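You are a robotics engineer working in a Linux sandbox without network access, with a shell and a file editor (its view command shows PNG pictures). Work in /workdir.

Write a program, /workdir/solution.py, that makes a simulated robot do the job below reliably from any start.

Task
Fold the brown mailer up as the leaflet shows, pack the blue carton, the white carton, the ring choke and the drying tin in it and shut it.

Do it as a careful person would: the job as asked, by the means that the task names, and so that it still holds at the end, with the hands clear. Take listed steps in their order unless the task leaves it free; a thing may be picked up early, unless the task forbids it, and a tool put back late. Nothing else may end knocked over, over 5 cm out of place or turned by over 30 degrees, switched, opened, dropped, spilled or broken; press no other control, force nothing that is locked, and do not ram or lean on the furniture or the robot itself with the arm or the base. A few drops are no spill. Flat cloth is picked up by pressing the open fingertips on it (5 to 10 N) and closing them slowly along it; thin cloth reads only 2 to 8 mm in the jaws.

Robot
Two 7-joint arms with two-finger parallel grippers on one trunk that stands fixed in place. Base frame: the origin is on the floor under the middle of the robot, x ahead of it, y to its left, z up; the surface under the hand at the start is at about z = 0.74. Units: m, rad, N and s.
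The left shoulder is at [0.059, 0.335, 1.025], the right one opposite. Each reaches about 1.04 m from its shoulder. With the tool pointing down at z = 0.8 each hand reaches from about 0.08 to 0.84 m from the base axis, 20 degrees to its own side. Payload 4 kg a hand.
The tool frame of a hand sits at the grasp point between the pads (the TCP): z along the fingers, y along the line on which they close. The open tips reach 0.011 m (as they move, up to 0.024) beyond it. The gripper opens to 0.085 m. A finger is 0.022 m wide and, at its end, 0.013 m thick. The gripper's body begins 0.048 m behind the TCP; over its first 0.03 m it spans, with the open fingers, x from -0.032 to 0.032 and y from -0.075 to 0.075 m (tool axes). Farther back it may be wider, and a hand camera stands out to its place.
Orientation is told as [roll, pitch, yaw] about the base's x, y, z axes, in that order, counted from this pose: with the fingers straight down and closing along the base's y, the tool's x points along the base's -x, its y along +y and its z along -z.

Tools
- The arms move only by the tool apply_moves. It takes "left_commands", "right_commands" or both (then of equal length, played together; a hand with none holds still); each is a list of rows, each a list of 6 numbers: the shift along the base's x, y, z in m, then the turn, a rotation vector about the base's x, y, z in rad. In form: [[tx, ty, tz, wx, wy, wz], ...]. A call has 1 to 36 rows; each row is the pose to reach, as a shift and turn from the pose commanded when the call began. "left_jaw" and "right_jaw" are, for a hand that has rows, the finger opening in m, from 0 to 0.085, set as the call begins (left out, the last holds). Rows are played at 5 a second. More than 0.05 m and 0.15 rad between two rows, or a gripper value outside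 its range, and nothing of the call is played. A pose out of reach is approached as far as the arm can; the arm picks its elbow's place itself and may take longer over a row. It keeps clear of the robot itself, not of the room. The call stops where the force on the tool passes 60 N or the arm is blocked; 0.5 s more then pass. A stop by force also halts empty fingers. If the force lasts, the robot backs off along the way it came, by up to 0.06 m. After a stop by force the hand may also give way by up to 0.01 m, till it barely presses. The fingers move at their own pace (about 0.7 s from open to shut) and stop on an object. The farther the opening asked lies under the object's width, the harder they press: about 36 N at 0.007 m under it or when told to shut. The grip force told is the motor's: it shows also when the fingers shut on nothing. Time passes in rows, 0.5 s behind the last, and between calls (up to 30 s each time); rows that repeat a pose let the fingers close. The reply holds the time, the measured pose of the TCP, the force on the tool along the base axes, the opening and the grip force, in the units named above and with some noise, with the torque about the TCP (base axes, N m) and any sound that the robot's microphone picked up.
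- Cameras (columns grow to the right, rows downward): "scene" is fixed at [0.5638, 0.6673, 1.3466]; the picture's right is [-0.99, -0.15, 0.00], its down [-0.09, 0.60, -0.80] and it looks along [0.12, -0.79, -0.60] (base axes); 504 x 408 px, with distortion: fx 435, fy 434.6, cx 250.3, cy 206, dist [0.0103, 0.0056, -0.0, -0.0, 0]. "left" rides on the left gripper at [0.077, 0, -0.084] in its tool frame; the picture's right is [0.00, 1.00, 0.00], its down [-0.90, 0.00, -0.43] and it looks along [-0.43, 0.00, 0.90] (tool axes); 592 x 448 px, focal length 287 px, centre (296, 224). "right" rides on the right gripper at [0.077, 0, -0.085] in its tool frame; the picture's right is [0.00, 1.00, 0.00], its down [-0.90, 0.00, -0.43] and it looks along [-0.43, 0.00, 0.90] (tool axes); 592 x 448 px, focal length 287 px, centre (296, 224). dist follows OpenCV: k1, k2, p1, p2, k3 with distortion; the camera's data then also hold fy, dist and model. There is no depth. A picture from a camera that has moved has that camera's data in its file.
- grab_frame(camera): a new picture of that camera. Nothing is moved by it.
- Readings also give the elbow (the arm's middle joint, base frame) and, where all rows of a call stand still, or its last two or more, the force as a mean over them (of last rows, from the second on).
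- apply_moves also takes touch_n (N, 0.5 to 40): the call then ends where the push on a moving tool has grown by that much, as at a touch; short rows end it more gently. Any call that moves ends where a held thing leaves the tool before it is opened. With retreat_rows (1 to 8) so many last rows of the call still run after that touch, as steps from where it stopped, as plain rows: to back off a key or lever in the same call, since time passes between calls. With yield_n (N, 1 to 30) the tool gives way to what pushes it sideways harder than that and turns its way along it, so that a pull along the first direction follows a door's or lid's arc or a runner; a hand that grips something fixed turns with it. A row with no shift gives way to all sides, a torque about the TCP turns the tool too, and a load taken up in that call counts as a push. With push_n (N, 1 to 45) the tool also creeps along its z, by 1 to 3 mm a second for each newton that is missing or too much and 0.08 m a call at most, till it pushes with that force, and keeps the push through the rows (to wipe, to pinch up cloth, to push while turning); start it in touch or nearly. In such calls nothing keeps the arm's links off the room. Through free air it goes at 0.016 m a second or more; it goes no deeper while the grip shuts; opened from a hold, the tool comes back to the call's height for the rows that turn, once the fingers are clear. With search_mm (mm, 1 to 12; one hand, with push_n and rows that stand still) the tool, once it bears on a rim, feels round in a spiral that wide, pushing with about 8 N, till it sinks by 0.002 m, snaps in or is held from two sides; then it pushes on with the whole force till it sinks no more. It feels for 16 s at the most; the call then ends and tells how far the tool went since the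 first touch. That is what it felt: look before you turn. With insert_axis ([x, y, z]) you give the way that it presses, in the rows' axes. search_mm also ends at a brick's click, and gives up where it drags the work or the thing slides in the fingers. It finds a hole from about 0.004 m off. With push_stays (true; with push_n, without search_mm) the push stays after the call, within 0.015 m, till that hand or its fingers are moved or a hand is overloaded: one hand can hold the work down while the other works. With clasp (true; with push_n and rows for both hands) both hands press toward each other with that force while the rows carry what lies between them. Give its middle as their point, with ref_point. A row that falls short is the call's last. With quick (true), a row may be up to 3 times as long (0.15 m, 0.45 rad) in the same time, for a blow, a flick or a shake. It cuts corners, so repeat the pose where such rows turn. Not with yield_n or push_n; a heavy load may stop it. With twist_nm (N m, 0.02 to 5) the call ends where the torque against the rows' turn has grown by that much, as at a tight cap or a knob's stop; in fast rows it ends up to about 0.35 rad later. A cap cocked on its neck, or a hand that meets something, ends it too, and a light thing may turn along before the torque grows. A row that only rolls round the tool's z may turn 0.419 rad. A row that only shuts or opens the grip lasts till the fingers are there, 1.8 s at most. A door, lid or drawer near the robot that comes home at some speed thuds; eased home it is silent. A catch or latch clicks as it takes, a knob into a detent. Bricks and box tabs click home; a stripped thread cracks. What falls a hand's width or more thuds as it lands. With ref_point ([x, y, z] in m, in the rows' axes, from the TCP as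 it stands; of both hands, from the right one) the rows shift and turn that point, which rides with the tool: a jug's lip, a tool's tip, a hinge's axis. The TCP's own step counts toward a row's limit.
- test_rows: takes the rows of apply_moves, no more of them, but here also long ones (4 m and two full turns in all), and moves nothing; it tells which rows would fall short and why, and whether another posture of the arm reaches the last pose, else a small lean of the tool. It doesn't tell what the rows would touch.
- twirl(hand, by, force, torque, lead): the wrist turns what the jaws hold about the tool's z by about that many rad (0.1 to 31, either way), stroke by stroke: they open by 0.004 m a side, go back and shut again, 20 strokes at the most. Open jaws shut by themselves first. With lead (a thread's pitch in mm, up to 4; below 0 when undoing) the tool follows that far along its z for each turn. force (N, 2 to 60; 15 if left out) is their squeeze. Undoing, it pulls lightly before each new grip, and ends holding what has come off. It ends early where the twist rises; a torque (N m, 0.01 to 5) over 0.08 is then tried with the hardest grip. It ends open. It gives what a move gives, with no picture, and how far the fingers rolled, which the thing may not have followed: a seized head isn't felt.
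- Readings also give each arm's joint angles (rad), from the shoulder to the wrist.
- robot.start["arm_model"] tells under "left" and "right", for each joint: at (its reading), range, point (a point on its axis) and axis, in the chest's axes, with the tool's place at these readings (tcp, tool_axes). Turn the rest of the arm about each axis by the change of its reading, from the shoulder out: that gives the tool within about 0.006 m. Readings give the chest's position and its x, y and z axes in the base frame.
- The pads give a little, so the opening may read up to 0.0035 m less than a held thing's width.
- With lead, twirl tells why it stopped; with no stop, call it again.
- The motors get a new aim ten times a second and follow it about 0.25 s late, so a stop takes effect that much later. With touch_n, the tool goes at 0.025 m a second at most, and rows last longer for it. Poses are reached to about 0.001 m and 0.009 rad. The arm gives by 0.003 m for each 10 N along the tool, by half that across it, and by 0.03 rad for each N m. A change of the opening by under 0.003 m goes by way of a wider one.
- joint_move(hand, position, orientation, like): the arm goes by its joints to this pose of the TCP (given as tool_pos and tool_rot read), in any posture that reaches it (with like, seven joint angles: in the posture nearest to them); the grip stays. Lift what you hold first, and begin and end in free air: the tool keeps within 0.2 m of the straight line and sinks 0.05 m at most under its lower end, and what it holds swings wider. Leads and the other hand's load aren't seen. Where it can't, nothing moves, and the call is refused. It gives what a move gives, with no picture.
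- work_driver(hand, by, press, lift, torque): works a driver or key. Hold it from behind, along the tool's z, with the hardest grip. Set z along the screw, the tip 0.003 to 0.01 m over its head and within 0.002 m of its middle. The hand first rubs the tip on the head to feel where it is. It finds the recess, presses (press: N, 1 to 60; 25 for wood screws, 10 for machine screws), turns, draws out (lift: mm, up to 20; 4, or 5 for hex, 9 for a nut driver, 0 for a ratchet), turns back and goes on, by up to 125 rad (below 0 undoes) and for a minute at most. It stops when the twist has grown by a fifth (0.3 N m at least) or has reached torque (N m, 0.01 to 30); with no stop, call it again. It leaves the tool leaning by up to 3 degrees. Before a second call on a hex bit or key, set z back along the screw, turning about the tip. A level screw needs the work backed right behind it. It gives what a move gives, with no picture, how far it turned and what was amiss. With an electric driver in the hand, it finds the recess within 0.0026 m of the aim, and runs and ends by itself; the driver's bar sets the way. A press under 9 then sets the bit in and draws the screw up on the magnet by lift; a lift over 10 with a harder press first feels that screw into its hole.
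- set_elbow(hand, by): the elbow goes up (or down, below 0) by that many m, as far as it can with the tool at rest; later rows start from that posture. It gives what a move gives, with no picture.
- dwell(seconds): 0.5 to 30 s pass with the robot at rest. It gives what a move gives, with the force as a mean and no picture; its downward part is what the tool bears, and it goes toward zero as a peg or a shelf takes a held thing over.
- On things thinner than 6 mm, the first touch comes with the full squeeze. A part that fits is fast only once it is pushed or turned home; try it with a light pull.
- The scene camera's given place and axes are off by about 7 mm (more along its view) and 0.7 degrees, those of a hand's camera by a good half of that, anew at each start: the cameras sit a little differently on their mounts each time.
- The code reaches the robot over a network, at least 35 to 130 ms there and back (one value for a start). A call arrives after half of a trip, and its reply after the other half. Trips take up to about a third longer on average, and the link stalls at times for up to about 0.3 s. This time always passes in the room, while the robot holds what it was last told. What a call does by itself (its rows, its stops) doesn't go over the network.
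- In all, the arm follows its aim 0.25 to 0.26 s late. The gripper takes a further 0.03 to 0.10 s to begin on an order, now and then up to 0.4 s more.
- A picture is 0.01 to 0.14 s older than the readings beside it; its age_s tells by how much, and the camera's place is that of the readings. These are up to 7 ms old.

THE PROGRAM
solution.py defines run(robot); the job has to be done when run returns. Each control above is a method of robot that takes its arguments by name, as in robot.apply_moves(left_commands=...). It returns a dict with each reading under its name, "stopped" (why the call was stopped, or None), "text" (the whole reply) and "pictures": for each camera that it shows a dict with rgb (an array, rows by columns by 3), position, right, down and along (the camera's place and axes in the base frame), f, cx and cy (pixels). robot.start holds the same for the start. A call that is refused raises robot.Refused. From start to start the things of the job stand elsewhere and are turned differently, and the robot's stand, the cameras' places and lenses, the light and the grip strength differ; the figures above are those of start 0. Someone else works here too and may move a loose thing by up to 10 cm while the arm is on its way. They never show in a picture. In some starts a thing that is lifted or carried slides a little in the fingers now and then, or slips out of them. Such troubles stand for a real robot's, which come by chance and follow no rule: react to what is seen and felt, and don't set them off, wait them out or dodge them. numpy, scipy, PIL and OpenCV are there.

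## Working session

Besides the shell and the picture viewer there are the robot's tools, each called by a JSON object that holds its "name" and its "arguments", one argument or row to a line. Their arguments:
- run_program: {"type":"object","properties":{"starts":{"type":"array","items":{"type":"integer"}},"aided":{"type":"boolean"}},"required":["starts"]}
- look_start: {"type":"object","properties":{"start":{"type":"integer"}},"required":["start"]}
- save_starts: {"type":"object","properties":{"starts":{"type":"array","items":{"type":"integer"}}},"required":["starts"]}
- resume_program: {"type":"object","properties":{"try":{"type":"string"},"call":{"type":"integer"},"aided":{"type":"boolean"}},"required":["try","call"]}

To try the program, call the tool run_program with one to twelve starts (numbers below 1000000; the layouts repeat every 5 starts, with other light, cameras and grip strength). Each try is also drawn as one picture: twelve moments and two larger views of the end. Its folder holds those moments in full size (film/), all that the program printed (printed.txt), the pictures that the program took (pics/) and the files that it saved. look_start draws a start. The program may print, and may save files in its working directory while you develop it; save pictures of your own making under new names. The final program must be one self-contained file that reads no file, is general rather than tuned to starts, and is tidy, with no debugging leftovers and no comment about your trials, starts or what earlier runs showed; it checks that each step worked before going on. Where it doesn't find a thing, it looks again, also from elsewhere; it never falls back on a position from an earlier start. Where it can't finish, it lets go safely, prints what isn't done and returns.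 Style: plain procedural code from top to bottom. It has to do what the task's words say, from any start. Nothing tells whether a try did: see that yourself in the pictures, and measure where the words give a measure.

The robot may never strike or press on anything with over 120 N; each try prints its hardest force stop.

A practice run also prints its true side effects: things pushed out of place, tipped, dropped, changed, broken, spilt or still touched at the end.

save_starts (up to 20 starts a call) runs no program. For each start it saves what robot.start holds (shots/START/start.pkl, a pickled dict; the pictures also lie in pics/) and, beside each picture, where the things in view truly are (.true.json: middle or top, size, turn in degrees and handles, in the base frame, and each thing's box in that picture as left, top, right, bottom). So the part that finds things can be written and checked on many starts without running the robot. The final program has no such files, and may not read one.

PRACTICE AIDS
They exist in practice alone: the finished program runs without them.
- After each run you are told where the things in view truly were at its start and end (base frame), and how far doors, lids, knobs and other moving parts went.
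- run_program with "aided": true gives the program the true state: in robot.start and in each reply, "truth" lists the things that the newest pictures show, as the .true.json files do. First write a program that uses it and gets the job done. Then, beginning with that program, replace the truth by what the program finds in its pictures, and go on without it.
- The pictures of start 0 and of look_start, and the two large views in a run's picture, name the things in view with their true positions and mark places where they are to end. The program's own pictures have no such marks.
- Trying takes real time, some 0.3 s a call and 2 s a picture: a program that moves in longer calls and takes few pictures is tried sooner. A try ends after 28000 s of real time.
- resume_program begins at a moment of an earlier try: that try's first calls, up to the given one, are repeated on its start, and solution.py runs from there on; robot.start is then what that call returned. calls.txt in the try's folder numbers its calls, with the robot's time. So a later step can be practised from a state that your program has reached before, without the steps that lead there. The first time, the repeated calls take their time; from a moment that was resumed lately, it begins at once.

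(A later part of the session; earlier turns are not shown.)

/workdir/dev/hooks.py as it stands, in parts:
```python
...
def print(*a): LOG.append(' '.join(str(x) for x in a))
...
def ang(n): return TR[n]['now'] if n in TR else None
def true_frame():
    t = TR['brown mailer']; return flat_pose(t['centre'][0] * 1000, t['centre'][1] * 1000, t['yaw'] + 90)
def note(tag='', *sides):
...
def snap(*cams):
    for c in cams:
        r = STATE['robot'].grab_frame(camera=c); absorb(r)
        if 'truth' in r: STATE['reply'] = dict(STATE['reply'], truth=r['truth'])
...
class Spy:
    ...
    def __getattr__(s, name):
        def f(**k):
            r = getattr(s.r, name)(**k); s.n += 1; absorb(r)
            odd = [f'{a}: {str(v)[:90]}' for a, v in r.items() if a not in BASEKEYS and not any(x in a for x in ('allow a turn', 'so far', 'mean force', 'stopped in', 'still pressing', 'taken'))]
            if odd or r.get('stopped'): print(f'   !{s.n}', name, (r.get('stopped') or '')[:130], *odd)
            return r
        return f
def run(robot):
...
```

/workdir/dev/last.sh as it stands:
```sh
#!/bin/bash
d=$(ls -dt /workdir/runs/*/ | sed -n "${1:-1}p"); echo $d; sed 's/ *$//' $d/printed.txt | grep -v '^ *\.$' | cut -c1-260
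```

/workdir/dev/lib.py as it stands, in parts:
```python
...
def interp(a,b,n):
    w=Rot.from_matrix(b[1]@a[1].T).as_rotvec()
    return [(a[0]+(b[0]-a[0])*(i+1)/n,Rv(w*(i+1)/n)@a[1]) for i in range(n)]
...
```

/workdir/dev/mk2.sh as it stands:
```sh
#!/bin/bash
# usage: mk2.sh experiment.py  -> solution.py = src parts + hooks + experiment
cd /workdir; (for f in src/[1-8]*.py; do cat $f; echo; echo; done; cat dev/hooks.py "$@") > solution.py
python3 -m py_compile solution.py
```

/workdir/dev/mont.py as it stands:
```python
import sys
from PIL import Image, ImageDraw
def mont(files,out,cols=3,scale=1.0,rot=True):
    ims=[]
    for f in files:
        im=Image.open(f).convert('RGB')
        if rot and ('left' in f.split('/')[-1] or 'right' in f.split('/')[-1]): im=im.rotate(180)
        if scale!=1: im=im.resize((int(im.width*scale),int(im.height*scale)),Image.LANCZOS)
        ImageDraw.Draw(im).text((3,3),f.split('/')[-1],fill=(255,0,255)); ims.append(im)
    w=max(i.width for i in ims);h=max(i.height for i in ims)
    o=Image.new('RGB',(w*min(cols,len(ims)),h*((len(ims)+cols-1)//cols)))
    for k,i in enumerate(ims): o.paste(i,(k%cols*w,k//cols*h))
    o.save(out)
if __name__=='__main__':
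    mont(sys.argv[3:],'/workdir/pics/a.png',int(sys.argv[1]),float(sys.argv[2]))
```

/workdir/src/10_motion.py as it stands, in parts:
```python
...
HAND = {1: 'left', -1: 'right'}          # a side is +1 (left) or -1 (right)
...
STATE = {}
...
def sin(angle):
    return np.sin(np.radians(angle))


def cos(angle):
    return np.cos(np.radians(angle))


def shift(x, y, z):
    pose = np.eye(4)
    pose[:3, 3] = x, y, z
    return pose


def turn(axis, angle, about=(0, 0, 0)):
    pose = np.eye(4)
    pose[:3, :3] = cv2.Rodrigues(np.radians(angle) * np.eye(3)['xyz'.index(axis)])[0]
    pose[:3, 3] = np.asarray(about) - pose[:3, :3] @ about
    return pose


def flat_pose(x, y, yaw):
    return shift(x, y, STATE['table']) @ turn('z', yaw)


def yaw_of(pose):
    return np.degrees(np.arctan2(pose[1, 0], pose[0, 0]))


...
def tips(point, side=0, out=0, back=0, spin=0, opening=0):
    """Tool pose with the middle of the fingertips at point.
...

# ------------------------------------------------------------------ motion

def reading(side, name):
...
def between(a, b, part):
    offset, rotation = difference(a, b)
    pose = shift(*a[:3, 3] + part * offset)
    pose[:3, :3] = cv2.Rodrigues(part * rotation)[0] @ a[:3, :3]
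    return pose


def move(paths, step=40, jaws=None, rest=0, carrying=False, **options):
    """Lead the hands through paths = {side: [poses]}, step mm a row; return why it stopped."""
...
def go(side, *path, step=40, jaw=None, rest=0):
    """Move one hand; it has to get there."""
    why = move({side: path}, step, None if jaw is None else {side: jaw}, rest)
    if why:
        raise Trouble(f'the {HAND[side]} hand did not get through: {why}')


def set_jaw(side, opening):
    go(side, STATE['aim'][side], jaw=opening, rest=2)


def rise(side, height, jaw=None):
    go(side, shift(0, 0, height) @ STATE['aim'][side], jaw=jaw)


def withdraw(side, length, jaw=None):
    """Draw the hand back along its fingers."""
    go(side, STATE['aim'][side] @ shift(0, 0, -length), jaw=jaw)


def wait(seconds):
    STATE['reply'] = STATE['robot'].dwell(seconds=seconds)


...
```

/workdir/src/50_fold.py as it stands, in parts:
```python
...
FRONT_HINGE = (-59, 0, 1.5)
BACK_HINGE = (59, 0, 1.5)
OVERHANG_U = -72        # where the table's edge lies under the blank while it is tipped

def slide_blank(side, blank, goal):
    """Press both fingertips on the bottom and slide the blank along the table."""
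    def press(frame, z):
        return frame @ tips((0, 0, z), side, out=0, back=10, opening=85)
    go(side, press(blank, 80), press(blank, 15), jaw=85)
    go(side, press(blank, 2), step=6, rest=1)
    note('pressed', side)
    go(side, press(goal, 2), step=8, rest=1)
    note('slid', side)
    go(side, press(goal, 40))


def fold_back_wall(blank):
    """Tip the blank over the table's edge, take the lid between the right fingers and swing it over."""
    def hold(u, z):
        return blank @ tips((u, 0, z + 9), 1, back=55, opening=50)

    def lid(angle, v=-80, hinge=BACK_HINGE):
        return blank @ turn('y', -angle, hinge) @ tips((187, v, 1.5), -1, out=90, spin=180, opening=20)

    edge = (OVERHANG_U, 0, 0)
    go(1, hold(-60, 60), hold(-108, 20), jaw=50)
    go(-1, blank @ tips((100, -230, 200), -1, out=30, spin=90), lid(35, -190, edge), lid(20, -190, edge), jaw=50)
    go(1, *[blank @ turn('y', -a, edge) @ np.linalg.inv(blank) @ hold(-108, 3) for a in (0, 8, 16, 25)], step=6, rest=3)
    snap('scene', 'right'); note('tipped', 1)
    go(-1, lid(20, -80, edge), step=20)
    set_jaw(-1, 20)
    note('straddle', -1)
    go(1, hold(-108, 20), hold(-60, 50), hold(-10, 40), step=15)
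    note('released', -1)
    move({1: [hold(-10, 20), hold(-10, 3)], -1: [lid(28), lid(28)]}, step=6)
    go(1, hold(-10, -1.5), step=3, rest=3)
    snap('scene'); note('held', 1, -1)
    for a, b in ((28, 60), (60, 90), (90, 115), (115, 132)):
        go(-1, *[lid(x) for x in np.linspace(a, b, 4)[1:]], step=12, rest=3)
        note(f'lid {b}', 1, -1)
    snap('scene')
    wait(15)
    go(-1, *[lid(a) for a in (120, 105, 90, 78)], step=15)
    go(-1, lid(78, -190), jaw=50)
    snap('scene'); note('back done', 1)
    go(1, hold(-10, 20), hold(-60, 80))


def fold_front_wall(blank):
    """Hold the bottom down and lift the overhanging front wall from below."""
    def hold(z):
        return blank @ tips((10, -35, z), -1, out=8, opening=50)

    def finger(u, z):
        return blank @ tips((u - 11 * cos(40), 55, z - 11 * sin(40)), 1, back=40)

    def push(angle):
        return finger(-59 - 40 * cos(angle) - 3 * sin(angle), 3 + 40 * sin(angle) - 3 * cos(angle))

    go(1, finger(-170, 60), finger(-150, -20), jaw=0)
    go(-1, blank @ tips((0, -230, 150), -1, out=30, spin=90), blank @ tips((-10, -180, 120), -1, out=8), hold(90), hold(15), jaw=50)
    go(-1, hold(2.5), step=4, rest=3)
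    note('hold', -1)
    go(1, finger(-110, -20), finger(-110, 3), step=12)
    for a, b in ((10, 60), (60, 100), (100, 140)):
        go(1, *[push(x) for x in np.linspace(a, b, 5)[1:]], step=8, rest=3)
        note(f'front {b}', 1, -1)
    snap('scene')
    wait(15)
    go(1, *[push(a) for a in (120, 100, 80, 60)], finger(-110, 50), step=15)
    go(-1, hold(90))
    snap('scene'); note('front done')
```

```bash
cd /workdir
python3 - <<'EOF'
s=open('src/50_fold.py').read()
a=s.index('def slide_blank'); b=s.index('def fold_back_wall')
s=s[:a]+'''def slide_blank(blank, goal):
    """Press a fingertip of each hand on a side panel and slide the blank along the table."""
    def press(frame, z):
        return {side: [frame @ tips((0, side * 185, z), side, back=15, opening=30)] for side in HAND}
    move(press(blank, 20), jaws={1: 30, -1: 30})
    move(press(blank, 1), step=6)
    move(press(between(blank, goal, 1.15), 1), step=3, rest=1)
    move(press(goal, 25))


'''+s[b:]
s=s.replace("    edge = (OVERHANG_U, 0, 0)\n    go(1, hold(-60, 60)","    edge = STATE['edge_u'], 0, 0\n    go(1, hold(-60, 60)")
open('src/50_fold.py','w').write(s)
EOF
cat > dev/x1.py <<'EOF'
def main(robot):
    snap('scene'); B = STATE['B'] = true_frame()
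    G = flat_pose(480 - OVERHANG_U, 0, 0)
    for k in range(4):
        if np.abs(B - G)[:2, 3].max() < 4 and abs(yaw_of(B)) < 1.5: break
        slide_blank(B, G); B = true_frame(); note('slid')
    STATE['B'] = B; STATE['edge_u'] = 480 - B[0, 3]
    move({s: [B @ tips((0, s * 200, 150), s)] for s in HAND})
    fold_back_wall(B)
    snap('scene'); B = STATE['B'] = true_frame()
    fold_front_wall(B)
EOF
dev/mk2.sh dev/x1.py; python3 -W ignore dev/dry.py
```

```text
call 32 {'elbow y': np.float64(-0.62)} ['fold_back_wall:200']
call 33 {'elbow y': np.float64(-0.63)} ['fold_back_wall:200']
call 36 {'elbow y': np.float64(-0.62)} ['fold_back_wall:204']
call 44 {'left table': -11} ['fold_front_wall:225']
call 45 {'left table': -7} ['fold_front_wall:227']
calls 52 time 127
```

{"name": "run_program", "arguments": {
  "starts": [2],
  "aided": true
}}

```text
start 2: the program ran to its end; ended at 112 s after 44 calls; force stops 0; side effects: none; picture: runs/015_start2/film.png
truly, at the start (base frame, m): brown mailer middle [0.602, 0.003, 0.741], turned -96.0 degrees; blue carton middle [0.609, -0.319, 0.751], turned -85.0 degrees; brown mailer inside top [0.606, 0.002, 0.743], turned -96.0 degrees; white carton middle [0.649, 0.289, 0.751], turned -58.0 degrees; ring choke middle [0.727, 0.217, 0.75], turned -57.0 degrees; drying tin middle [0.731, -0.298, 0.75], turned -84.0 degrees; brown mailer right inner wall middle [0.581, -0.188, 0.741], turned to 0.0 degrees (shut 90.0, open 0.0); brown mailer right wall top middle [0.585, -0.156, 0.741], turned to 0.0 degrees (shut 90.0, open 0.0); brown mailer right front ear middle [0.503, -0.108, 0.741], turned to -0.0 degrees (shut 90.0, open 0.0); brown mailer right outer wall middle [0.588, -0.124,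 0.741], turned to -0.0 degrees (shut 90.0, open 0.0); brown mailer left front ear middle [0.529, 0.133, 0.741], turned to -0.0 degrees (shut 90.0, open 0.0); brown mailer left inner wall middle [0.623, 0.193, 0.741], turned to 0.0 degrees (shut 90.0, open 0.0); brown mailer left wall top middle [0.62, 0.162, 0.741], turned to 0.0 degrees (shut 90.0, open 0.0); brown mailer left outer wall middle [0.616, 0.13, 0.741], turned to -0.0 degrees (shut 90.0, open 0.0); brown mailer right back ear middle [0.675, -0.127, 0.741], turned to 0.0 degrees (shut 90.0, open 0.0); brown mailer front wall middle [0.515, 0.012, 0.741], turned to 0.0 degrees (shut 90.0, open 0.0)
truly, at the end (base frame, m): brown mailer middle [0.588, -0.01, 0.741], turned -115.0 degrees; blue carton middle [0.609, -0.319, 0.751], turned -85.0 degrees; brown mailer inside top [0.592, -0.012, 0.743], turned -115.0 degrees; white carton middle [0.649, 0.289, 0.751], turned -58.0 degrees; ring choke middle [0.727, 0.217, 0.75], turned -57.0 degrees; brown mailer front wall middle [0.51, 0.026, 0.753], turned to 22.7 degrees (shut 90.0, open 0.0); brown mailer back wall middle [0.652, -0.04, 0.768], turned to 65.4 degrees (shut 90.0, open 0.0); brown mailer lid middle [0.684, -0.055, 0.847], turned to 0.6 degrees (shut 90.0, open 0.0); brown mailer right outer wall middle [0.534, -0.126, 0.742], turned to 0.8 degrees (shut 90.0, open 0.0); brown mailer right front ear middle [0.46, -0.084, 0.752], turned to 0.4 degrees (shut 90.0, open 0.0); brown mailer right lid wing middle [0.639, -0.153, 0.848], turned to 1.3 degrees (shut 90.0, open 0.0); brown mailer right back ear middle [0.601, -0.15, 0.767], turned to 0.1 degrees (shut 90.0, open 0.0); brown mailer right wall top middle [0.521, -0.155, 0.742],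 turned to -0.1 degrees (shut 90.0, open 0.0); brown mailer left front ear middle [0.562, 0.135, 0.752], turned to 0.4 degrees (shut 90.0, open 0.0); brown mailer tuck flap middle [0.715, -0.069, 0.922], turned to -0.0 degrees (shut 90.0, open 0.0); brown mailer right inner wall middle [0.507, -0.184, 0.743], turned to 0.1 degrees (shut 90.0, open 0.0)
truly, parts that move: brown mailer right inner wall turns from 90 (shut) to 0 (open) degrees: 0 at the start, 0 to 0.2 on the way, 0.1 at the end; brown mailer right wall top turns from 90 (shut) to 0 (open) degrees: 0 at the start, -0.1 to 0 on the way, -0.1 at the end; brown mailer right front ear turns from 90 (shut) to 0 (open) degrees: -0 at the start, -0 to 0.4 on the way, 0.4 at the end; brown mailer right outer wall turns from 90 (shut) to 0 (open) degrees: -0 at the start, -0 to 2.2 on the way, 0.8 at the end; brown mailer left front ear turns from 90 (shut) to 0 (open) degrees: -0 at the start, -0 to 0.5 on the way, 0.4 at the end; brown mailer left inner wall turns from 90 (shut) to 0 (open) degrees: 0 at the start, -0.1 to 0 on the way, 0 at the end; brown mailer left wall top turns from 90 (shut) to 0 (open) degrees: 0 at the start, 0 to 0.1 on the way, -0 at the end; brown mailer left outer wall turns from 90 (shut) to 0 (open) degrees: -0 at the start, -0.1 to 0.1 on the way, 0.1 at the end
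                                                                                                                                                                                                                                                                                                                                                                                                                                                                                                                                                                                                                                                                                                                                                                                                                                                                                                                                                                                                                                                                                                                                                                                                                                                                                                                                                                                                                                                                                                                                                                                                                                                                                                                                                                                                                                                                                                                                                                                                                                                                                                                                                                                                                                                                                                                                                                                                                                                                                                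                                                                                                  .
```

```bash
cd /workdir; dev/last.sh
```

```text
/workdir/runs/015_start2/
[5] 11s slid |  M[558, 2, 742] y-2 t0
[9] 16s slid |  M[554, 1, 742] y0 t0
[15] 32s tipped | l [-111, -1, -3] F[0.1, 0.5, 1.8] w50.7 | FW=-3 M[548, 1, 768] y0 t21
[17] 36s straddle | r [170, -81, 90] F[-0.1, -0.1, -0.1] w20.4 | FW=-3 M[548, 1, 768] y0 t21
[18] 38s released | r [170, -81, 91] F[0.5, -0.4, 0.1] w20.4 |  M[548, 1, 765] y0 t18
[21] 42s held | l [-9, 0, 13] F[0.4, -1.1, 8.5] w50.5 | r [173, -80, 61] F[-0.4, 1.4, 1.2] w20.4 | BW=14 L=9 M[546, 2, 743] y0 t2
[22] 45s lid 60 | l [-9, 0, 12] F[-0.2, 0.2, 7.4] w50.5 | r [123, -79, 113] F[1.3, -0.6, -0.8] w20.4 | BW=48 L=10 M[546, 2, 741] y0 t0
[23] 47s lid 90 | l [-9, 0, 12] F[-0.3, 0.2, 7.3] w50.5 | r [59, -80, 129] F[1.3, -0.1, 0.4] w20.4 | BW=78 L=9 M[546, 2, 741] y0 t0
[24] 50s lid 115 | l [-9, 0, 12] F[-0.3, -0.1, 7.2] w50.5 | r [5, -80, 117] F[1.0, -0.1, 0.4] w20.4 | BW=103 L=8 M[546, 2, 741] y0 t0
[25] 52s lid 132 | l [-9, 0, 12] F[-0.1, -0.1, 7.3] w50.5 | r [-26, -80, 97] F[1.0, -0.1, 0.6] w20.4 | BW=121 L=7 M[546, 2, 741] y0 t0
[30] 72s back done | l [-9, 0, 12] F[0.2, -0.2, 8.3] w50.5 | BW=68 M[545, 2, 741] y0 t0
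[35] 83s hold | r [9, -35, 7] F[-1.6, -0.8, 5.9] w51.2 | BW=68 M[545, 2, 741] y0 t0
[37] 88s front 60 | l [-91, 58, 27] F[-4.3, 2.8, -2.9] w0.2 | r [15, -37, 10] F[5.8, -2.1, 9.5] w52.3 | BW=67 FW=25 ROW=2 M[561, 3, 749] y-8 t4
[38] 90s front 100 | l [-64, 57, 34] F[-3.4, 3.0, -1.9] w0.2 | r [13, -36, 9] F[4.2, -1.3, 7.0] w52.3 | BW=67 FW=42 ROW=2 M[573, 3, 748] y-14 t3
[39] 92s front 140 | l [-39, 57, 23] F[-2.2, 3.0, -1.7] w0.2 | r [12, -35, 7] F[2.8, -1.2, 5.6] w51.0 | BW=66 FW=45 M[589, -10, 742] y-25 t0
[44] 111s front done | BW=65 FW=23 M[588, -10, 741] y-25 t0
```

```bash
cd /workdir; python3 - <<'EOF'
s=open('src/10_motion.py').read()
s=s.replace('''# ------------------------------------------------------------------ motion
''','''def against(panel, radius, along, **lean):
    """Tool pose whose closed fingertip touches the outside of a panel.

    panel is a frame on the crease: x runs across the panel, y along the crease and
    z into the box.  The fingertip lies radius from the crease.
    """
    axes = tips((0, 0, 0), **lean)[:3, :3]
    depth = 1.5 + np.abs(panel[:3, 2] @ axes[:, :2]) @ (11, 8)
    return tips((panel @ (radius, along, -depth, 1))[:3], **lean)


# ------------------------------------------------------------------ motion
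''')
open('src/10_motion.py','w').write(s)
s=open('src/50_fold.py').read()
s=s.replace("((28, 60), (60, 90), (90, 115), (115, 132))","((28, 90), (90, 135), (135, 145))").replace("for a in (120, 105, 90, 78)]","for a in (130, 115, 100, 85, 80)]").replace("lid(78, -190)","lid(80, -190)").replace("np.linspace(a, b, 4)","np.linspace(a, b, 6)")
a=s.index('def fold_front_wall')
s=s[:a]+'''def wall_frame(end, angle):
    """Frame on the crease of the front (end -1) or back (end 1) wall."""
    return turn('z', 90 - 90 * end) @ shift(59, 0, 1.5) @ turn('y', -angle)


def ear_frame(end, side, wall, angle):
    """Frame on the crease of an ear; y runs up the wall on one side and down it on the other."""
    return wall_frame(end, wall) @ turn('z', 90 * side * end) @ shift(95, 0, 0) @ turn('y', -angle)


def fold_front_wall(blank):
    """Hold the bottom down and lift the overhanging front wall from below."""
    def hold(z):
        return blank @ tips((12, -15, z), -1, opening=50)

    def push(angle, radius=36):
        return blank @ against(wall_frame(-1, angle), radius, -20, side=1, out=10, back=np.interp(angle, (20, 90), (65, 55)))

    start = shift(0, 0, -22) @ push(0)
    go(1, shift(-60, 60, 100) @ start, shift(-50, 0, 0) @ start, jaw=0)
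    go(-1, blank @ tips((0, -230, 150), -1, out=30, spin=90), blank @ tips((-10, -180, 120), -1), hold(90), hold(12), jaw=50)
    go(-1, hold(-5), step=4, rest=3)
    note('hold', -1)
    go(1, start, step=15)
    for a, b in ((0, 40), (40, 90), (90, 135)):
        go(1, *[push(x) for x in np.linspace(a, b, 6)], step=8, rest=3)
        note(f'front {b}', 1, -1)
    snap('scene')
    wait(15)
    go(1, *[push(a) for a in (120, 100, 80, 60)], shift(-30, 0, 30) @ push(60), step=15)
    go(-1, hold(90))
    snap('scene'); note('front done')


# ------------------------------------------------------- ears and side walls

def wall_grip(side, wall, v, height=24, out=25, opening=0):
    """Tool pose that pinches the front wall, the fingertips height above its crease."""
    return turn('y', wall - 90, FRONT_HINGE) @ tips((-59, v, 1.5 + height), side, out=out, spin=90, opening=opening)


def pinch_front_wall(blank, side, wall):
    grip = blank @ wall_grip(side, wall, side * 20)
    go(side, blank @ tips((-80, side * 120, 150), side, out=25, spin=90), grip @ shift(0, 0, -60), jaw=30)
    go(side, grip, step=15)
    set_jaw(side, 0)
    note('pinched', side)
    go(side, shift(0, 0, -3) @ grip, step=3, rest=3)
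    note('pressed', side)


def fold_ear(blank, end, side, wall):
    """Push one ear round with a fingertip, well past square because it springs back."""
    def push(angle):
        return blank @ against(ear_frame(end, side, wall, angle), 31, -26 * side * end, side=side, out=50, back=10 * (end > 0))

    start = shift(10 * end, 0, 0) @ push(0)
    go(side, shift(0, side * 70, 50) @ start, shift(0, side * 40, 0) @ start, jaw=0)
    go(side, start, step=20)
    for a, b in ((0, 90), (90, 150)):
        go(side, *[push(x) for x in np.linspace(a, b, 7)], step=10, rest=3)
        note(f'ear {b}', side, -side)
    snap('scene')
    wait(3)
    go(side, *[push(x) for x in (130, 110, 90, 70, 60)], shift(0, side * 50, 20) @ push(60), step=20)
    note('ear done')
'''
open('src/50_fold.py','w').write(s)
EOF
cat > dev/x1.py <<'EOF'
def main(robot):
    snap('scene'); B = STATE['B'] = true_frame()
    G = flat_pose(480 - OVERHANG_U, 0, 0)
    for k in range(4):
        if np.abs(B - G)[:2, 3].max() < 4 and abs(yaw_of(B)) < 1.5: break
        slide_blank(B, G); B = STATE['B'] = true_frame() if 'DRY' not in globals() else G; note('slid')
    STATE['B'] = B; STATE['edge_u'] = 480 - B[0, 3]
    move({s: [B @ tips((0, s * 200, 150), s)] for s in HAND})
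    fold_back_wall(B)
    snap('scene'); B = STATE['B'] = true_frame()
    fold_front_wall(B)
    snap('scene'); B = STATE['B'] = true_frame(); fw = ang('FW') or 78; bw = ang('BW') or 78
    for side in (1, -1):
        go(side, B @ tips((-60, side * 220, 130), side, out=40))
        pinch_front_wall(B, -side, fw)
        fold_ear(B, -1, side, fw); fold_ear(B, 1, side, bw)
        withdraw(-side, 0, jaw=30); withdraw(-side, 70)
        snap('scene'); B = STATE['B'] = true_frame(); note('side done')
EOF
dev/mk2.sh dev/x1.py; python3 -W ignore dev/dry.py
```

```text
call 19 {'elbow y': np.float64(-0.64)} ['fold_back_wall:211']
call 20 {'elbow y': np.float64(-0.64), 'right limit': 7} ['fold_back_wall:211']
call 23 {'elbow y': np.float64(-0.63)} ['fold_back_wall:215']
call 28 {'left limit': 4} ['fold_front_wall:240']
call 30 {'right table': -5} ['fold_front_wall:242']
call 33 {'hands': 14} ['fold_front_wall:246']
call 34 {'hands': 4} ['fold_front_wall:246']
call 37 {'hands': 5} ['fold_front_wall:250']
call 41 {'left limit': 4} []
call 63 {'elbow y': np.float64(-0.65)} []
call 64 {'elbow y': np.float64(-0.65)} ['pinch_front_wall:264']
call 65 {'elbow y': np.float64(-0.65)} ['pinch_front_wall:265']
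call 66 {'elbow y': np.float64(-0.65)} ['pinch_front_wall:266', 'set_jaw:151']
call 67 {'elbow y': np.float64(-0.65)} ['pinch_front_wall:268']
call 68 {'elbow y': np.float64(-0.67)} ['fold_ear:278']
call 69 {'elbow y': np.float64(-0.64)} ['fold_ear:279']
call 70 {'elbow y': np.float64(-0.62)} ['fold_ear:281']
call 74 {'elbow y': np.float64(-0.66)} ['fold_ear:285']
call 75 {'elbow y': np.float64(-0.63)} ['fold_ear:278']
call 81 {'elbow y': np.float64(-0.65)} ['fold_ear:285']
call 82 {'elbow y': np.float64(-0.65)} ['withdraw:160']
call 83 {'elbow y': np.float64(-0.65)} ['withdraw:160']
calls 84 time 180
```

```bash
cd /workdir; sed -i "s/radius, -20, side=1, out=10,/radius, -22, side=1, out=18,/; s/tips((12, -15, z), -1, opening=50)/tips((14, -15, z), -1, opening=50)/" src/50_fold.py
python3 - <<'EOF'
s=open('/workdir/dev/hooks.py').read()
s=s.replace("            return r\n","""            if 'right_elbow' in r and name != 'grab_frame':
                if r['right_elbow'][1] < -0.6: print(f'   !{s.n} elbow', r['right_elbow'])
                for h in ('left', 'right'):
                    q = np.array(r[h + '_joint angles']); m = np.minimum(q - [-3.054, -2.199, -3.054, 0.035, -3.054, -2.042, -3.054], [3.054, 2.199, 3.054, 2.531, 3.054, 2.042, 3.054] - q)
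                    if m.min() < 0.04 and h + '_commands' in k: print(f'   !{s.n} limit', h, m.argmin() + 1)
            return r
""")
open('/workdir/dev/hooks.py','w').write(s)
EOF
dev/mk2.sh dev/x1.py
```

```text
(no output)
```

{"name": "resume_program", "arguments": {
  "try": "runs/015_start2",
  "call": 9,
  "aided": true
}}

```text
start 2: the program ran to its end; ended at 76 s after 24 calls; force stops 0; side effects: none; picture: runs/016_start2/film.png
truly, at the start (base frame, m): brown mailer middle [0.602, 0.003, 0.741], turned -96.0 degrees; blue carton middle [0.609, -0.319, 0.751], turned -85.0 degrees; brown mailer inside top [0.606, 0.002, 0.743], turned -96.0 degrees; white carton middle [0.649, 0.289, 0.751], turned -58.0 degrees; ring choke middle [0.727, 0.217, 0.75], turned -57.0 degrees; drying tin middle [0.731, -0.298, 0.75], turned -84.0 degrees; brown mailer right inner wall middle [0.581, -0.188, 0.741], turned to 0.0 degrees (shut 90.0, open 0.0); brown mailer right wall top middle [0.585, -0.156, 0.741], turned to 0.0 degrees (shut 90.0, open 0.0); brown mailer right front ear middle [0.503, -0.108, 0.741], turned to -0.0 degrees (shut 90.0, open 0.0); brown mailer right outer wall middle [0.588, -0.124, 0.741], turned to -0.0 degrees (shut 90.0, open 0.0); brown mailer left front ear middle [0.529, 0.133, 0.741], turned to -0.0 degrees (shut 90.0, open 0.0); brown mailer left inner wall middle [0.623, 0.193, 0.741], turned to 0.0 degrees (shut 90.0, open 0.0); brown mailer left wall top middle [0.62, 0.162, 0.741], turned to 0.0 degrees (shut 90.0, open 0.0); brown mailer left outer wall middle [0.616, 0.13, 0.741], turned to -0.0 degrees (shut 90.0, open 0.0); brown mailer right back ear middle [0.675, -0.127, 0.741],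 turned to 0.0 degrees (shut 90.0, open 0.0); brown mailer front wall middle [0.515, 0.012, 0.741], turned to 0.0 degrees (shut 90.0, open 0.0)
truly, at the end (base frame, m): brown mailer middle [0.544, 0.0, 0.741], turned -91.0 degrees; blue carton middle [0.609, -0.319, 0.751], turned -85.0 degrees; brown mailer inside top [0.548, 0.0, 0.743], turned -91.0 degrees; white carton middle [0.649, 0.289, 0.751], turned -58.0 degrees; ring choke middle [0.727, 0.217, 0.75], turned -57.0 degrees; drying tin middle [0.732, -0.299, 0.75], turned -84.0 degrees; brown mailer right lid wing middle [0.624, -0.11, 0.856], turned to 1.2 degrees (shut 90.0, open 0.0); brown mailer left front ear middle [0.46, 0.123, 0.742], turned to 0.6 degrees (shut 90.0, open 0.0); brown mailer front wall middle [0.456, 0.002, 0.742], turned to 1.3 degrees (shut 90.0, open 0.0); brown mailer right back ear middle [0.606, -0.122, 0.768], turned to -0.9 degrees (shut 90.0, open 0.0); brown mailer right inner wall middle [0.539, -0.191, 0.742], turned to 0.1 degrees (shut 90.0, open 0.0); brown mailer right wall top middle [0.54, -0.16, 0.742], turned to -0.1 degrees (shut 90.0, open 0.0); brown mailer right outer wall middle [0.541, -0.127, 0.742], turned to 0.0 degrees (shut 90.0, open 0.0); brown mailer left outer wall middle [0.547, 0.128, 0.742], turned to 0.0 degrees (shut 90.0, open 0.0); brown mailer left wall top middle [0.548, 0.16, 0.742], turned to -0.0 degrees (shut 90.0, open 0.0); brown mailer lid middle [0.627, -0.002, 0.855], turned to 1.3 degrees (shut 90.0, open 0.0)
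truly, parts that move: brown mailer right inner wall turns from 90 (shut) to 0 (open) degrees: 0 at the start, 0 to 0.2 on the way, 0.1 at the end; brown mailer right wall top turns from 90 (shut) to 0 (open) degrees: 0 at the start, -0.2 to 0 on the way, -0.1 at the end; brown mailer right front ear turns from 90 (shut) to 0 (open) degrees: -0 at the start, -0 to -0 on the way, 0 at the end; brown mailer right outer wall turns from 90 (shut) to 0 (open) degrees: -0 at the start, -0 to -0 on the way, 0 at the end; brown mailer left front ear turns from 90 (shut) to 0 (open) degrees: -0 at the start, -0 to 0.6 on the way, 0.6 at the end; brown mailer left inner wall turns from 90 (shut) to 0 (open) degrees: 0 at the start, -0.1 to 0 on the way, 0 at the end; brown mailer left wall top turns from 90 (shut) to 0 (open) degrees: 0 at the start, 0 to 0.1 on the way, -0 at the end; brown mailer left outer wall turns from 90 (shut) to 0 (open) degrees: -0 at the start, -0 to 0.1 on the way, 0 at the end
                                                                                                                                                                                                                                                                                                                                                                                                                                                                                                                                                                                                                                                                                                                                                                                                                                                                                                                                                                                                                                                                                                                                                                                                                                                                                                                                                                                                                                           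                                                                                                                                                                                                                                                                                                                                                                                                                                                                                                                                                                                                                                                                                                                                                                                                                                                                                                                                                                                                                                                                                                                                                       .
```

```bash
cd /workdir; dev/last.sh
```

```text
/workdir/runs/016_start2/
[7] 31s tipped | l [-110, -1, -2] F[-0.4, 0.1, 1.8] w50.6 | FW=-4 M[548, 0, 766] y0 t19
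[9] 35s straddle | r [170, -79, 90] F[0.2, 0.1, -0.0] w19.8 | FW=-4 M[548, 0, 766] y0 t19
[10] 38s released | r [170, -79, 90] F[-0.5, -0.3, -0.9] w19.9 |  M[548, 0, 765] y0 t18
[13] 42s held | l [-9, 0, 14] F[0.3, 0.8, 8.3] w51.0 | r [172, -79, 61] F[0.1, 0.6, 1.7] w19.9 | BW=14 L=8 M[546, 1, 744] y0 t2
[14] 46s lid 90 | l [-10, -1, 12] F[-0.6, -0.1, 5.6] w51.0 | r [59, -78, 130] F[1.6, 0.7, 0.8] w19.9 | BW=77 L=9 M[545, 1, 741] y-1 t0
   !15 elbow [0.3236, -0.6413, 0.9156]
[15] 50s lid 135 | l [-10, -1, 12] F[-0.3, 0.1, 5.4] w51.0 | r [-32, -79, 92] F[0.3, 0.1, 1.2] w19.9 | BW=124 L=8 M[545, 1, 741] y-1 t0
   !16 elbow [0.3026, -0.6449, 0.8863]
[16] 52s lid 145 | l [-11, -1, 12] F[-2.7, 0.4, 4.4] w51.0 | r [-43, -79, 79] F[5.2, 1.8, 8.1] w22.1 | BW=134 L=2 M[544, 0, 741] y-1 t0
   !18 elbow [0.3026, -0.6449, 0.8863]
   !20 elbow [0.3671, -0.6161, 1.002]
[21] 73s back done | l [-10, -2, 12] F[-1.3, -1.0, 6.0] w50.6 | BW=78 M[544, 0, 741] y-1 t0
   !22 elbow [0.3671, -0.6161, 1.002]
   !24 apply_moves  left hand out of reach, approached as far as the arm can: row 4 (row 4: joint 4, 6 at its end (1 is at the shoulder); short by 0.024 m and 0.052 rad
   !24 elbow [0.3671, -0.6161, 1.002]
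   !24 limit left 6
Traceback (most recent call last):
  File "solution.py", line 335, in run
    robot = Spy(robot); begin(robot); absorb(robot.start); main(robot)
                                                           ~~~~^^^^^^^
  File "solution.py", line 350, in main
    fold_front_wall(B)
    ~~~~~~~~~~~~~~~^^^
  File "solution.py", line 240, in fold_front_wall
    go(1, shift(-60, 60, 100) @ start, shift(-50, 0, 0) @ start, jaw=0)
    ~~^^^^^^^^^^^^^^^^^^^^^^^^^^^^^^^^^^^^^^^^^^^^^^^^^^^^^^^^^^^^^^^^^
  File "solution.py", line 147, in go
    raise Trouble(f'the {HAND[side]} hand did not get through: {why}')
<run_path>.Trouble: the left hand did not get through: left hand out of reach, approached as far as the arm can
```

```bash
cd /workdir; python3 dev/mont.py 3 0.9 shots/{3,19,18,1,2,7}/pics/000_scene.png
```

```text
(no output)
```

View /workdir/pics/a.png

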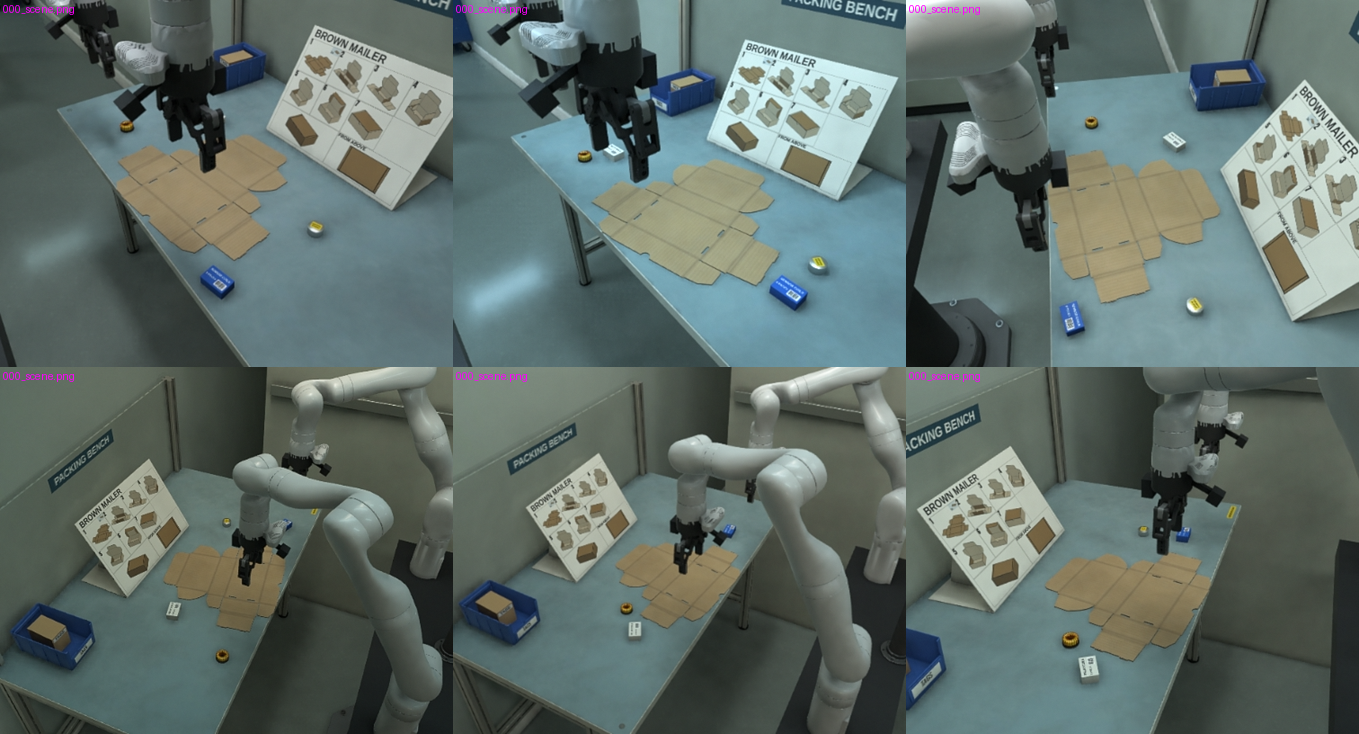

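```bash
cd /workdir; python3 - <<'EOF'
s=open('src/50_fold.py').read()
a=s.index('def fold_back_wall'); b=s.index('def wall_frame')
s=s[:a]+'''def fold_back_wall(blank):
    """Tip the blank over the table's edge, take the lid between the left fingers and swing it over."""
    def hold(u, z):
        return blank @ tips((u, 0, z + 9), -1, back=55, opening=50)

    def lid(angle, v=80, hinge=BACK_HINGE):
        return blank @ turn('y', -angle, hinge) @ tips((187, v, 1.5), 1, out=90, spin=180, opening=20)

    edge = STATE['edge_u'], 0, 0
    go(-1, hold(-60, 60), hold(-108, 20), jaw=50)
    go(1, blank @ tips((100, 230, 200), 1, out=30, spin=90), lid(35, 190, edge), lid(20, 190, edge), jaw=50)
    go(-1, *[blank @ turn('y', -a, edge) @ np.linalg.inv(blank) @ hold(-108, 3) for a in (0, 8, 16, 25)], step=6, rest=1)
    note('tipped', -1)
    go(1, lid(20, 80, edge), step=20)
    set_jaw(1, 20)
    go(-1, hold(-108, 20), hold(-60, 50), hold(-10, 40), step=15)
    move({-1: [hold(-10, 20), hold(-10, 3)], 1: [lid(28), lid(28)]}, step=6)
    go(-1, hold(-10, -3), step=3, rest=3)
    note('held', 1, -1)
    go(1, *[lid(x) for x in np.linspace(28, 143, 14)[1:]], step=14, rest=3)
    snap('scene'); note('lid', 1, -1)
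    wait(15)
    go(1, *[lid(a) for a in (130, 115, 100, 85, 80)], step=15)
    go(1, lid(80, 190), jaw=50)
    go(-1, hold(-10, 20), hold(-60, 80))
    go(1, blank @ tips((20, 230, 150), 1, out=40, spin=90), blank @ tips((-40, 220, 130), 1, out=20))
    snap('scene'); note('back done')


'''+s[b:]
s=s.replace("    go(1, shift(-60, 60, 100) @ start, shift(-50, 0, 0) @ start, jaw=0)\n    go(-1, blank @ tips((0, -230, 150), -1, out=30, spin=90), blank @ tips((-10, -180, 120), -1), hold(90), hold(12), jaw=50)\n",
"    go(-1, hold(90), hold(12), jaw=50)\n    go(1, blank @ tips((-140, 120, 50), 1, out=18, back=45), shift(-40, 10, 0) @ start, jaw=0)\n")
s+='''

def side_frame(side, angle):
    """Frame on the crease between the bottom and an outer side wall."""
    return turn('z', 90 * side) @ shift(98.4, 0, 1.5) @ turn('y', -angle)


def crease_side(blank, side):
    """Rock the blank in the other hand, slip a finger under the side flap and bend it up."""
    def push(angle):
        return blank @ against(side_frame(side, angle), 98, 0, side=side, out=50, spin=90)

    held = STATE['aim'][-side]
    under = blank @ tips((0, side * 205, 13), side, out=50, spin=90)
    go(side, shift(0, side * 45, 90) @ under, shift(0, side * 40, 0) @ under, jaw=0)
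    go(-side, blank @ turn('x', side * 10, (0, -side * 98, 0)) @ np.linalg.inv(blank) @ shift(0, 0, 3) @ held, step=8, rest=3)
    snap('scene'); note('rocked', -side)
    go(side, under, step=15)
    go(-side, held, step=8, rest=3)
    note('flat', side, -side)
    go(side, *[push(a) for a in range(15, 106, 10)], step=15, rest=3)
    snap('scene'); note('creased', side, -side)
    go(side, *[push(a) for a in (90, 70, 50, 35)], shift(0, side * 40, 10) @ push(35), step=25)
    note('free')


def roll_side(blank, side):
    """Raise the outer wall, roll the inner wall over it with one finger and pinch the two together."""
    def straddle(v, z, out, opening=45):
        """The tip of the inner finger's pad is at v, z."""
        return blank @ tips((0, side * (v + opening / 2 * cos(out)), z - opening / 2 * sin(out)), side, out=out, opening=opening)

    go(side, straddle(235, 70, 50), straddle(187, 55, 50), jaw=45)
    for path in ([(167, 75, 50), (144, 88, 50), (118, 96, 48), (92, 97, 45)], [(74, 92, 38), (63, 79, 25)], [(59, 63, 15)], [(58, 50, 8)], [(57, 34, 0)]):
        go(side, *[straddle(*p) for p in path], step=8, rest=3)
        snap('scene'); note(f'roll {path[-1]}', side, -side)
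    for middle, z, opening in ((86, 28, 32), (92, 25, 20), (95, 24, 0)):
        go(side, blank @ tips((0, side * middle, z), side, opening=opening), step=5)
        set_jaw(side, opening)
        snap('scene'); note(f'close {opening}', side, -side)
    set_jaw(side, 30)
    snap('scene'); note('opened', side)
    rise(side, 80)
    snap('scene', HAND[side]); note('up')
'''
open('src/50_fold.py','w').write(s)
EOF
cat > dev/x1.py <<'EOF'
def main(robot):
    snap('scene'); B = STATE['B'] = true_frame()
    G = flat_pose(480 - OVERHANG_U, 0, 0)
    for k in range(4):
        if np.abs(B - G)[:2, 3].max() < 4 and abs(yaw_of(B)) < 1.5: break
        slide_blank(B, G); B = STATE['B'] = true_frame() if 'DRY' not in globals() else G; note('slid')
    STATE['B'] = B; STATE['edge_u'] = 480 - B[0, 3]
    move({s: [B @ tips((0, s * 200, 150), s)] for s in HAND})
    fold_back_wall(B)
    snap('scene'); B = STATE['B'] = true_frame()
    fold_front_wall(B)
    snap('scene'); B = STATE['B'] = true_frame(); fw = ang('FW') or 78; bw = ang('BW') or 78
    for side in (1, -1):
        go(side, B @ tips((-40, side * 200, 110), side, out=30))
        pinch_front_wall(B, -side, fw)
        fold_ear(B, -1, side, fw); fold_ear(B, 1, side, bw)
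        if side == 1:
            withdraw(-side, 0, jaw=30); withdraw(-side, 70)
            snap('scene'); B = STATE['B'] = true_frame(); note('side done')
    if 'DRY' in globals(): crease_side(B, -1); roll_side(B, -1)
EOF
dev/mk2.sh dev/x1.py; python3 -W ignore dev/dry.py | grep -v "^call [0-9]* {'elbow y': np.float64(-0.6.)} "
```

```text
call 14 {'right table': -3} ['fold_back_wall:206']
call 15 {'left limit': 7} ['fold_back_wall:208']
call 25 {'left limit': 6, 'left reach': 45} ['fold_front_wall:238']
call 26 {'right table': -5} ['fold_front_wall:239']
call 27 {'left limit': 6} ['fold_front_wall:241']
call 29 {'left limit': 7, 'hands': 11} ['fold_front_wall:243']
call 30 {'left limit': 7, 'hands': 1} ['fold_front_wall:243']
call 33 {'left limit': 7, 'hands': 2} ['fold_front_wall:247']
call 37 {'left limit': 7} []
call 42 {'left limit': 7} ['fold_ear:275']
call 43 {'left limit': 7} ['fold_ear:276']
call 44 {'left limit': 7} ['fold_ear:278']
call 48 {'left limit': 7} ['fold_ear:282']
call 49 {'left limit': 7} ['fold_ear:275']
call 50 {'left limit': 7} ['fold_ear:276']
call 55 {'left limit': 7} ['fold_ear:282']
calls 110 time 215
```

{"name": "resume_program", "arguments": {
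  "try": "runs/015_start2",
  "call": 9,
  "aided": true
}}

```text
start 2: the program ran to its end; ended at 79 s after 21 calls; force stops 0; side effects: none; picture: runs/017_start2/film.png
truly, at the start (base frame, m): brown mailer middle [0.602, 0.003, 0.741], turned -96.0 degrees; blue carton middle [0.609, -0.319, 0.751], turned -85.0 degrees; brown mailer inside top [0.606, 0.002, 0.743], turned -96.0 degrees; white carton middle [0.649, 0.289, 0.751], turned -58.0 degrees; ring choke middle [0.727, 0.217, 0.75], turned -57.0 degrees; drying tin middle [0.731, -0.298, 0.75], turned -84.0 degrees; brown mailer right inner wall middle [0.581, -0.188, 0.741], turned to 0.0 degrees (shut 90.0, open 0.0); brown mailer right wall top middle [0.585, -0.156, 0.741], turned to 0.0 degrees (shut 90.0, open 0.0); brown mailer right front ear middle [0.503, -0.108, 0.741], turned to -0.0 degrees (shut 90.0, open 0.0); brown mailer right outer wall middle [0.588, -0.124, 0.741], turned to -0.0 degrees (shut 90.0, open 0.0); brown mailer left front ear middle [0.529, 0.133, 0.741], turned to -0.0 degrees (shut 90.0, open 0.0); brown mailer left inner wall middle [0.623, 0.193, 0.741], turned to 0.0 degrees (shut 90.0, open 0.0); brown mailer left wall top middle [0.62, 0.162, 0.741], turned to 0.0 degrees (shut 90.0, open 0.0); brown mailer left outer wall middle [0.616, 0.13, 0.741], turned to -0.0 degrees (shut 90.0, open 0.0); brown mailer right back ear middle [0.675, -0.127, 0.741], turned to 0.0 degrees (shut 90.0, open 0.0); brown mailer front wall middle [0.515, 0.012, 0.741], turned to 0.0 degrees (shut 90.0, open 0.0)
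truly, at the end (base frame, m): brown mailer middle [0.546, 0.001, 0.741], turned -90.0 degrees; blue carton middle [0.609, -0.319, 0.751], turned -85.0 degrees; brown mailer inside top [0.55, 0.001, 0.743], turned -90.0 degrees; white carton middle [0.649, 0.289, 0.751], turned -58.0 degrees; ring choke middle [0.735, 0.221, 0.75], turned -57.0 degrees; brown mailer back wall middle [0.612, 0.002, 0.77], turned to 76.4 degrees (shut 90.0, open 0.0); brown mailer left front ear middle [0.458, 0.122, 0.742], turned to 0.0 degrees (shut 90.0, open 0.0); brown mailer front wall middle [0.458, 0.001, 0.742], turned to 1.2 degrees (shut 90.0, open 0.0); brown mailer lid middle [0.631, 0.002, 0.854], turned to 1.3 degrees (shut 90.0, open 0.0); brown mailer right outer wall middle [0.547, -0.126, 0.742], turned to 0.0 degrees (shut 90.0, open 0.0); brown mailer right back ear middle [0.612, -0.119, 0.768], turned to 0.0 degrees (shut 90.0, open 0.0); brown mailer left back ear middle [0.61, 0.123, 0.768], turned to -0.1 degrees (shut 90.0, open 0.0); brown mailer left outer wall middle [0.545, 0.129, 0.742], turned to 0.1 degrees (shut 90.0, open 0.0); brown mailer left wall top middle [0.545, 0.161, 0.742], turned to -0.0 degrees (shut 90.0, open 0.0); brown mailer right front ear middle [0.46, -0.121, 0.743], turned to 1.2 degrees (shut 90.0, open 0.0); brown mailer right wall top middle [0.547, -0.159, 0.742], turned to -0.1 degrees (shut 90.0, open 0.0)
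truly, parts that move: brown mailer right inner wall turns from 90 (shut) to 0 (open) degrees: 0 at the start, 0 to 0.1 on the way, 0.1 at the end; brown mailer right wall top turns from 90 (shut) to 0 (open) degrees: 0 at the start, -0.1 to 0 on the way, -0.1 at the end; brown mailer right front ear turns from 90 (shut) to 0 (open) degrees: -0 at the start, -0 to 1.3 on the way, 1.2 at the end; brown mailer right outer wall turns from 90 (shut) to 0 (open) degrees: -0 at the start, -0 to 0.1 on the way, 0 at the end; brown mailer left front ear turns from 90 (shut) to 0 (open) degrees: -0 at the start, -0 to -0 on the way, 0 at the end; brown mailer left inner wall turns from 90 (shut) to 0 (open) degrees: 0 at the start, 0 to 0 on the way, 0 at the end; brown mailer left wall top turns from 90 (shut) to 0 (open) degrees: 0 at the start, 0 to 0 on the way, -0 at the end; brown mailer left outer wall turns from 90 (shut) to 0 (open) degrees: -0 at the start, -0 to 0.1 on the way, 0.1 at the end
                                                                                                                                                                                                                                                                                                                                                                                                                                                                                                                                                                                                                                                                                                                                                                                                                                                                                                                                                                                                                                                                                                                                                                                                                                                                                                                                                                                                                                             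                                                                                                                                                                                                                                                                                                                                                                                                                                                                                                                                                                                                                                                                                                                                                                                                                                                                                                                                                                                                                                                                                                                                                     .
```

```bash
cd /workdir; dev/last.sh
```

```text
/workdir/runs/017_start2/
[5] 30s tipped | r [-110, 1, -2] F[-0.5, -1.1, 1.9] w50.1 | FW=-3 M[547, 1, 766] y0 t19
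[10] 40s held | l [175, 80, 71] F[-0.9, -1.6, 13.9] w19.5 | r [-8, 1, 13] F[1.6, -1.6, 10.5] w49.8 | BW=19 L=10 LLW=2 M[548, 0, 742] y0 t1
   !11 limit left 7
[12] 46s lid | l [-41, 80, 82] F[2.6, -1.4, 3.6] w20.6 | r [-9, 2, 12] F[-0.9, -1.6, 9.3] w50.1 | BW=133 L=5 M[547, 1, 741] y0 t0
[18] 72s back done | BW=76 M[546, 1, 741] y0 t0
   !21 apply_moves  left hand out of reach, approached as far as the arm can: row 5 (row 5: joint 4 at its end (1 is at the shoulder); short by 0.031 m and 0.14 rad)
   !21 limit left 4
Traceback (most recent call last):
  File "solution.py", line 376, in run
    robot = Spy(robot); begin(robot); absorb(robot.start); main(robot)
                                                           ~~~~^^^^^^^
  File "solution.py", line 391, in main
    fold_front_wall(B)
    ~~~~~~~~~~~~~~~^^^
  File "solution.py", line 238, in fold_front_wall
    go(1, blank @ tips((-140, 120, 50), 1, out=18, back=45), shift(-40, 10, 0) @ start, jaw=0)
    ~~^^^^^^^^^^^^^^^^^^^^^^^^^^^^^^^^^^^^^^^^^^^^^^^^^^^^^^^^^^^^^^^^^^^^^^^^^^^^^^^^^^^^^^^^
  File "solution.py", line 147, in go
    raise Trouble(f'the {HAND[side]} hand did not get through: {why}')
<run_path>.Trouble: the left hand did not get through: left hand out of reach, approached as far as the arm can
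```

```bash
cd /workdir; python3 - <<'EOF'
s=open('src/50_fold.py').read()
s=s.replace("""        return blank @ turn('y', -angle, hinge) @ tips((187, v, 1.5), 1, out=90, spin=180, opening=20)
""","""        lag = turn('y', max(0, angle - 115) * 0.7, (187, 0, 1.5))
        return blank @ turn('y', -angle, hinge) @ lag @ tips((187, v, 1.5), 1, out=90, spin=180, opening=20)
""")
s=s.replace("1: [lid(28), lid(28)]","1: [lid(38), lid(38)]").replace("np.linspace(28, 143, 14)","np.linspace(38, 143, 13)")
s=s.replace("blank @ tips((14, -15, z), -1, opening=50)","blank @ tips((22, 10, z + 4), -1, out=20, spin=90)").replace("radius, -22, side=1, out=18,","radius, -18, side=1,")
s=s.replace("""    go(-1, hold(90), hold(12), jaw=50)
    go(1, blank @ tips((-140, 120, 50), 1, out=18, back=45), shift(-40, 10, 0) @ start, jaw=0)
""","""    go(1, blank @ tips((-120, 120, 90), 1, back=15), blank @ tips((-145, 40, 40), 1, back=45), shift(-40, 0, 0) @ start, jaw=0)
    go(-1, shift(0, -40, 0) @ hold(90), hold(12), jaw=0)
""").replace("    go(-1, hold(-10, 20), hold(-60, 80))\n","    go(-1, hold(-10, 20), hold(-40, 50), blank @ tips((-60, -150, 110), -1, out=20, spin=45))\n")
s=s.replace("    go(-1, hold(90))\n    snap('scene'); note('front done')","    go(-1, shift(0, -40, 0) @ hold(90))\n    go(1, blank @ tips((-120, 120, 110), 1, back=15))\n    snap('scene'); note('front done')")
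open('src/50_fold.py','w').write(s)
EOF
dev/mk2.sh dev/x1.py; python3 -W ignore dev/dry.py | grep -v "^call [0-9]* {'elbow y': np.float64(-0.6.)} "
```

```text
call 14 {'right table': -3} ['fold_back_wall:207']
call 15 {'left limit': 7} ['fold_back_wall:209']
call 26 {'right table': -5} ['fold_front_wall:240']
calls 111 time 216
```

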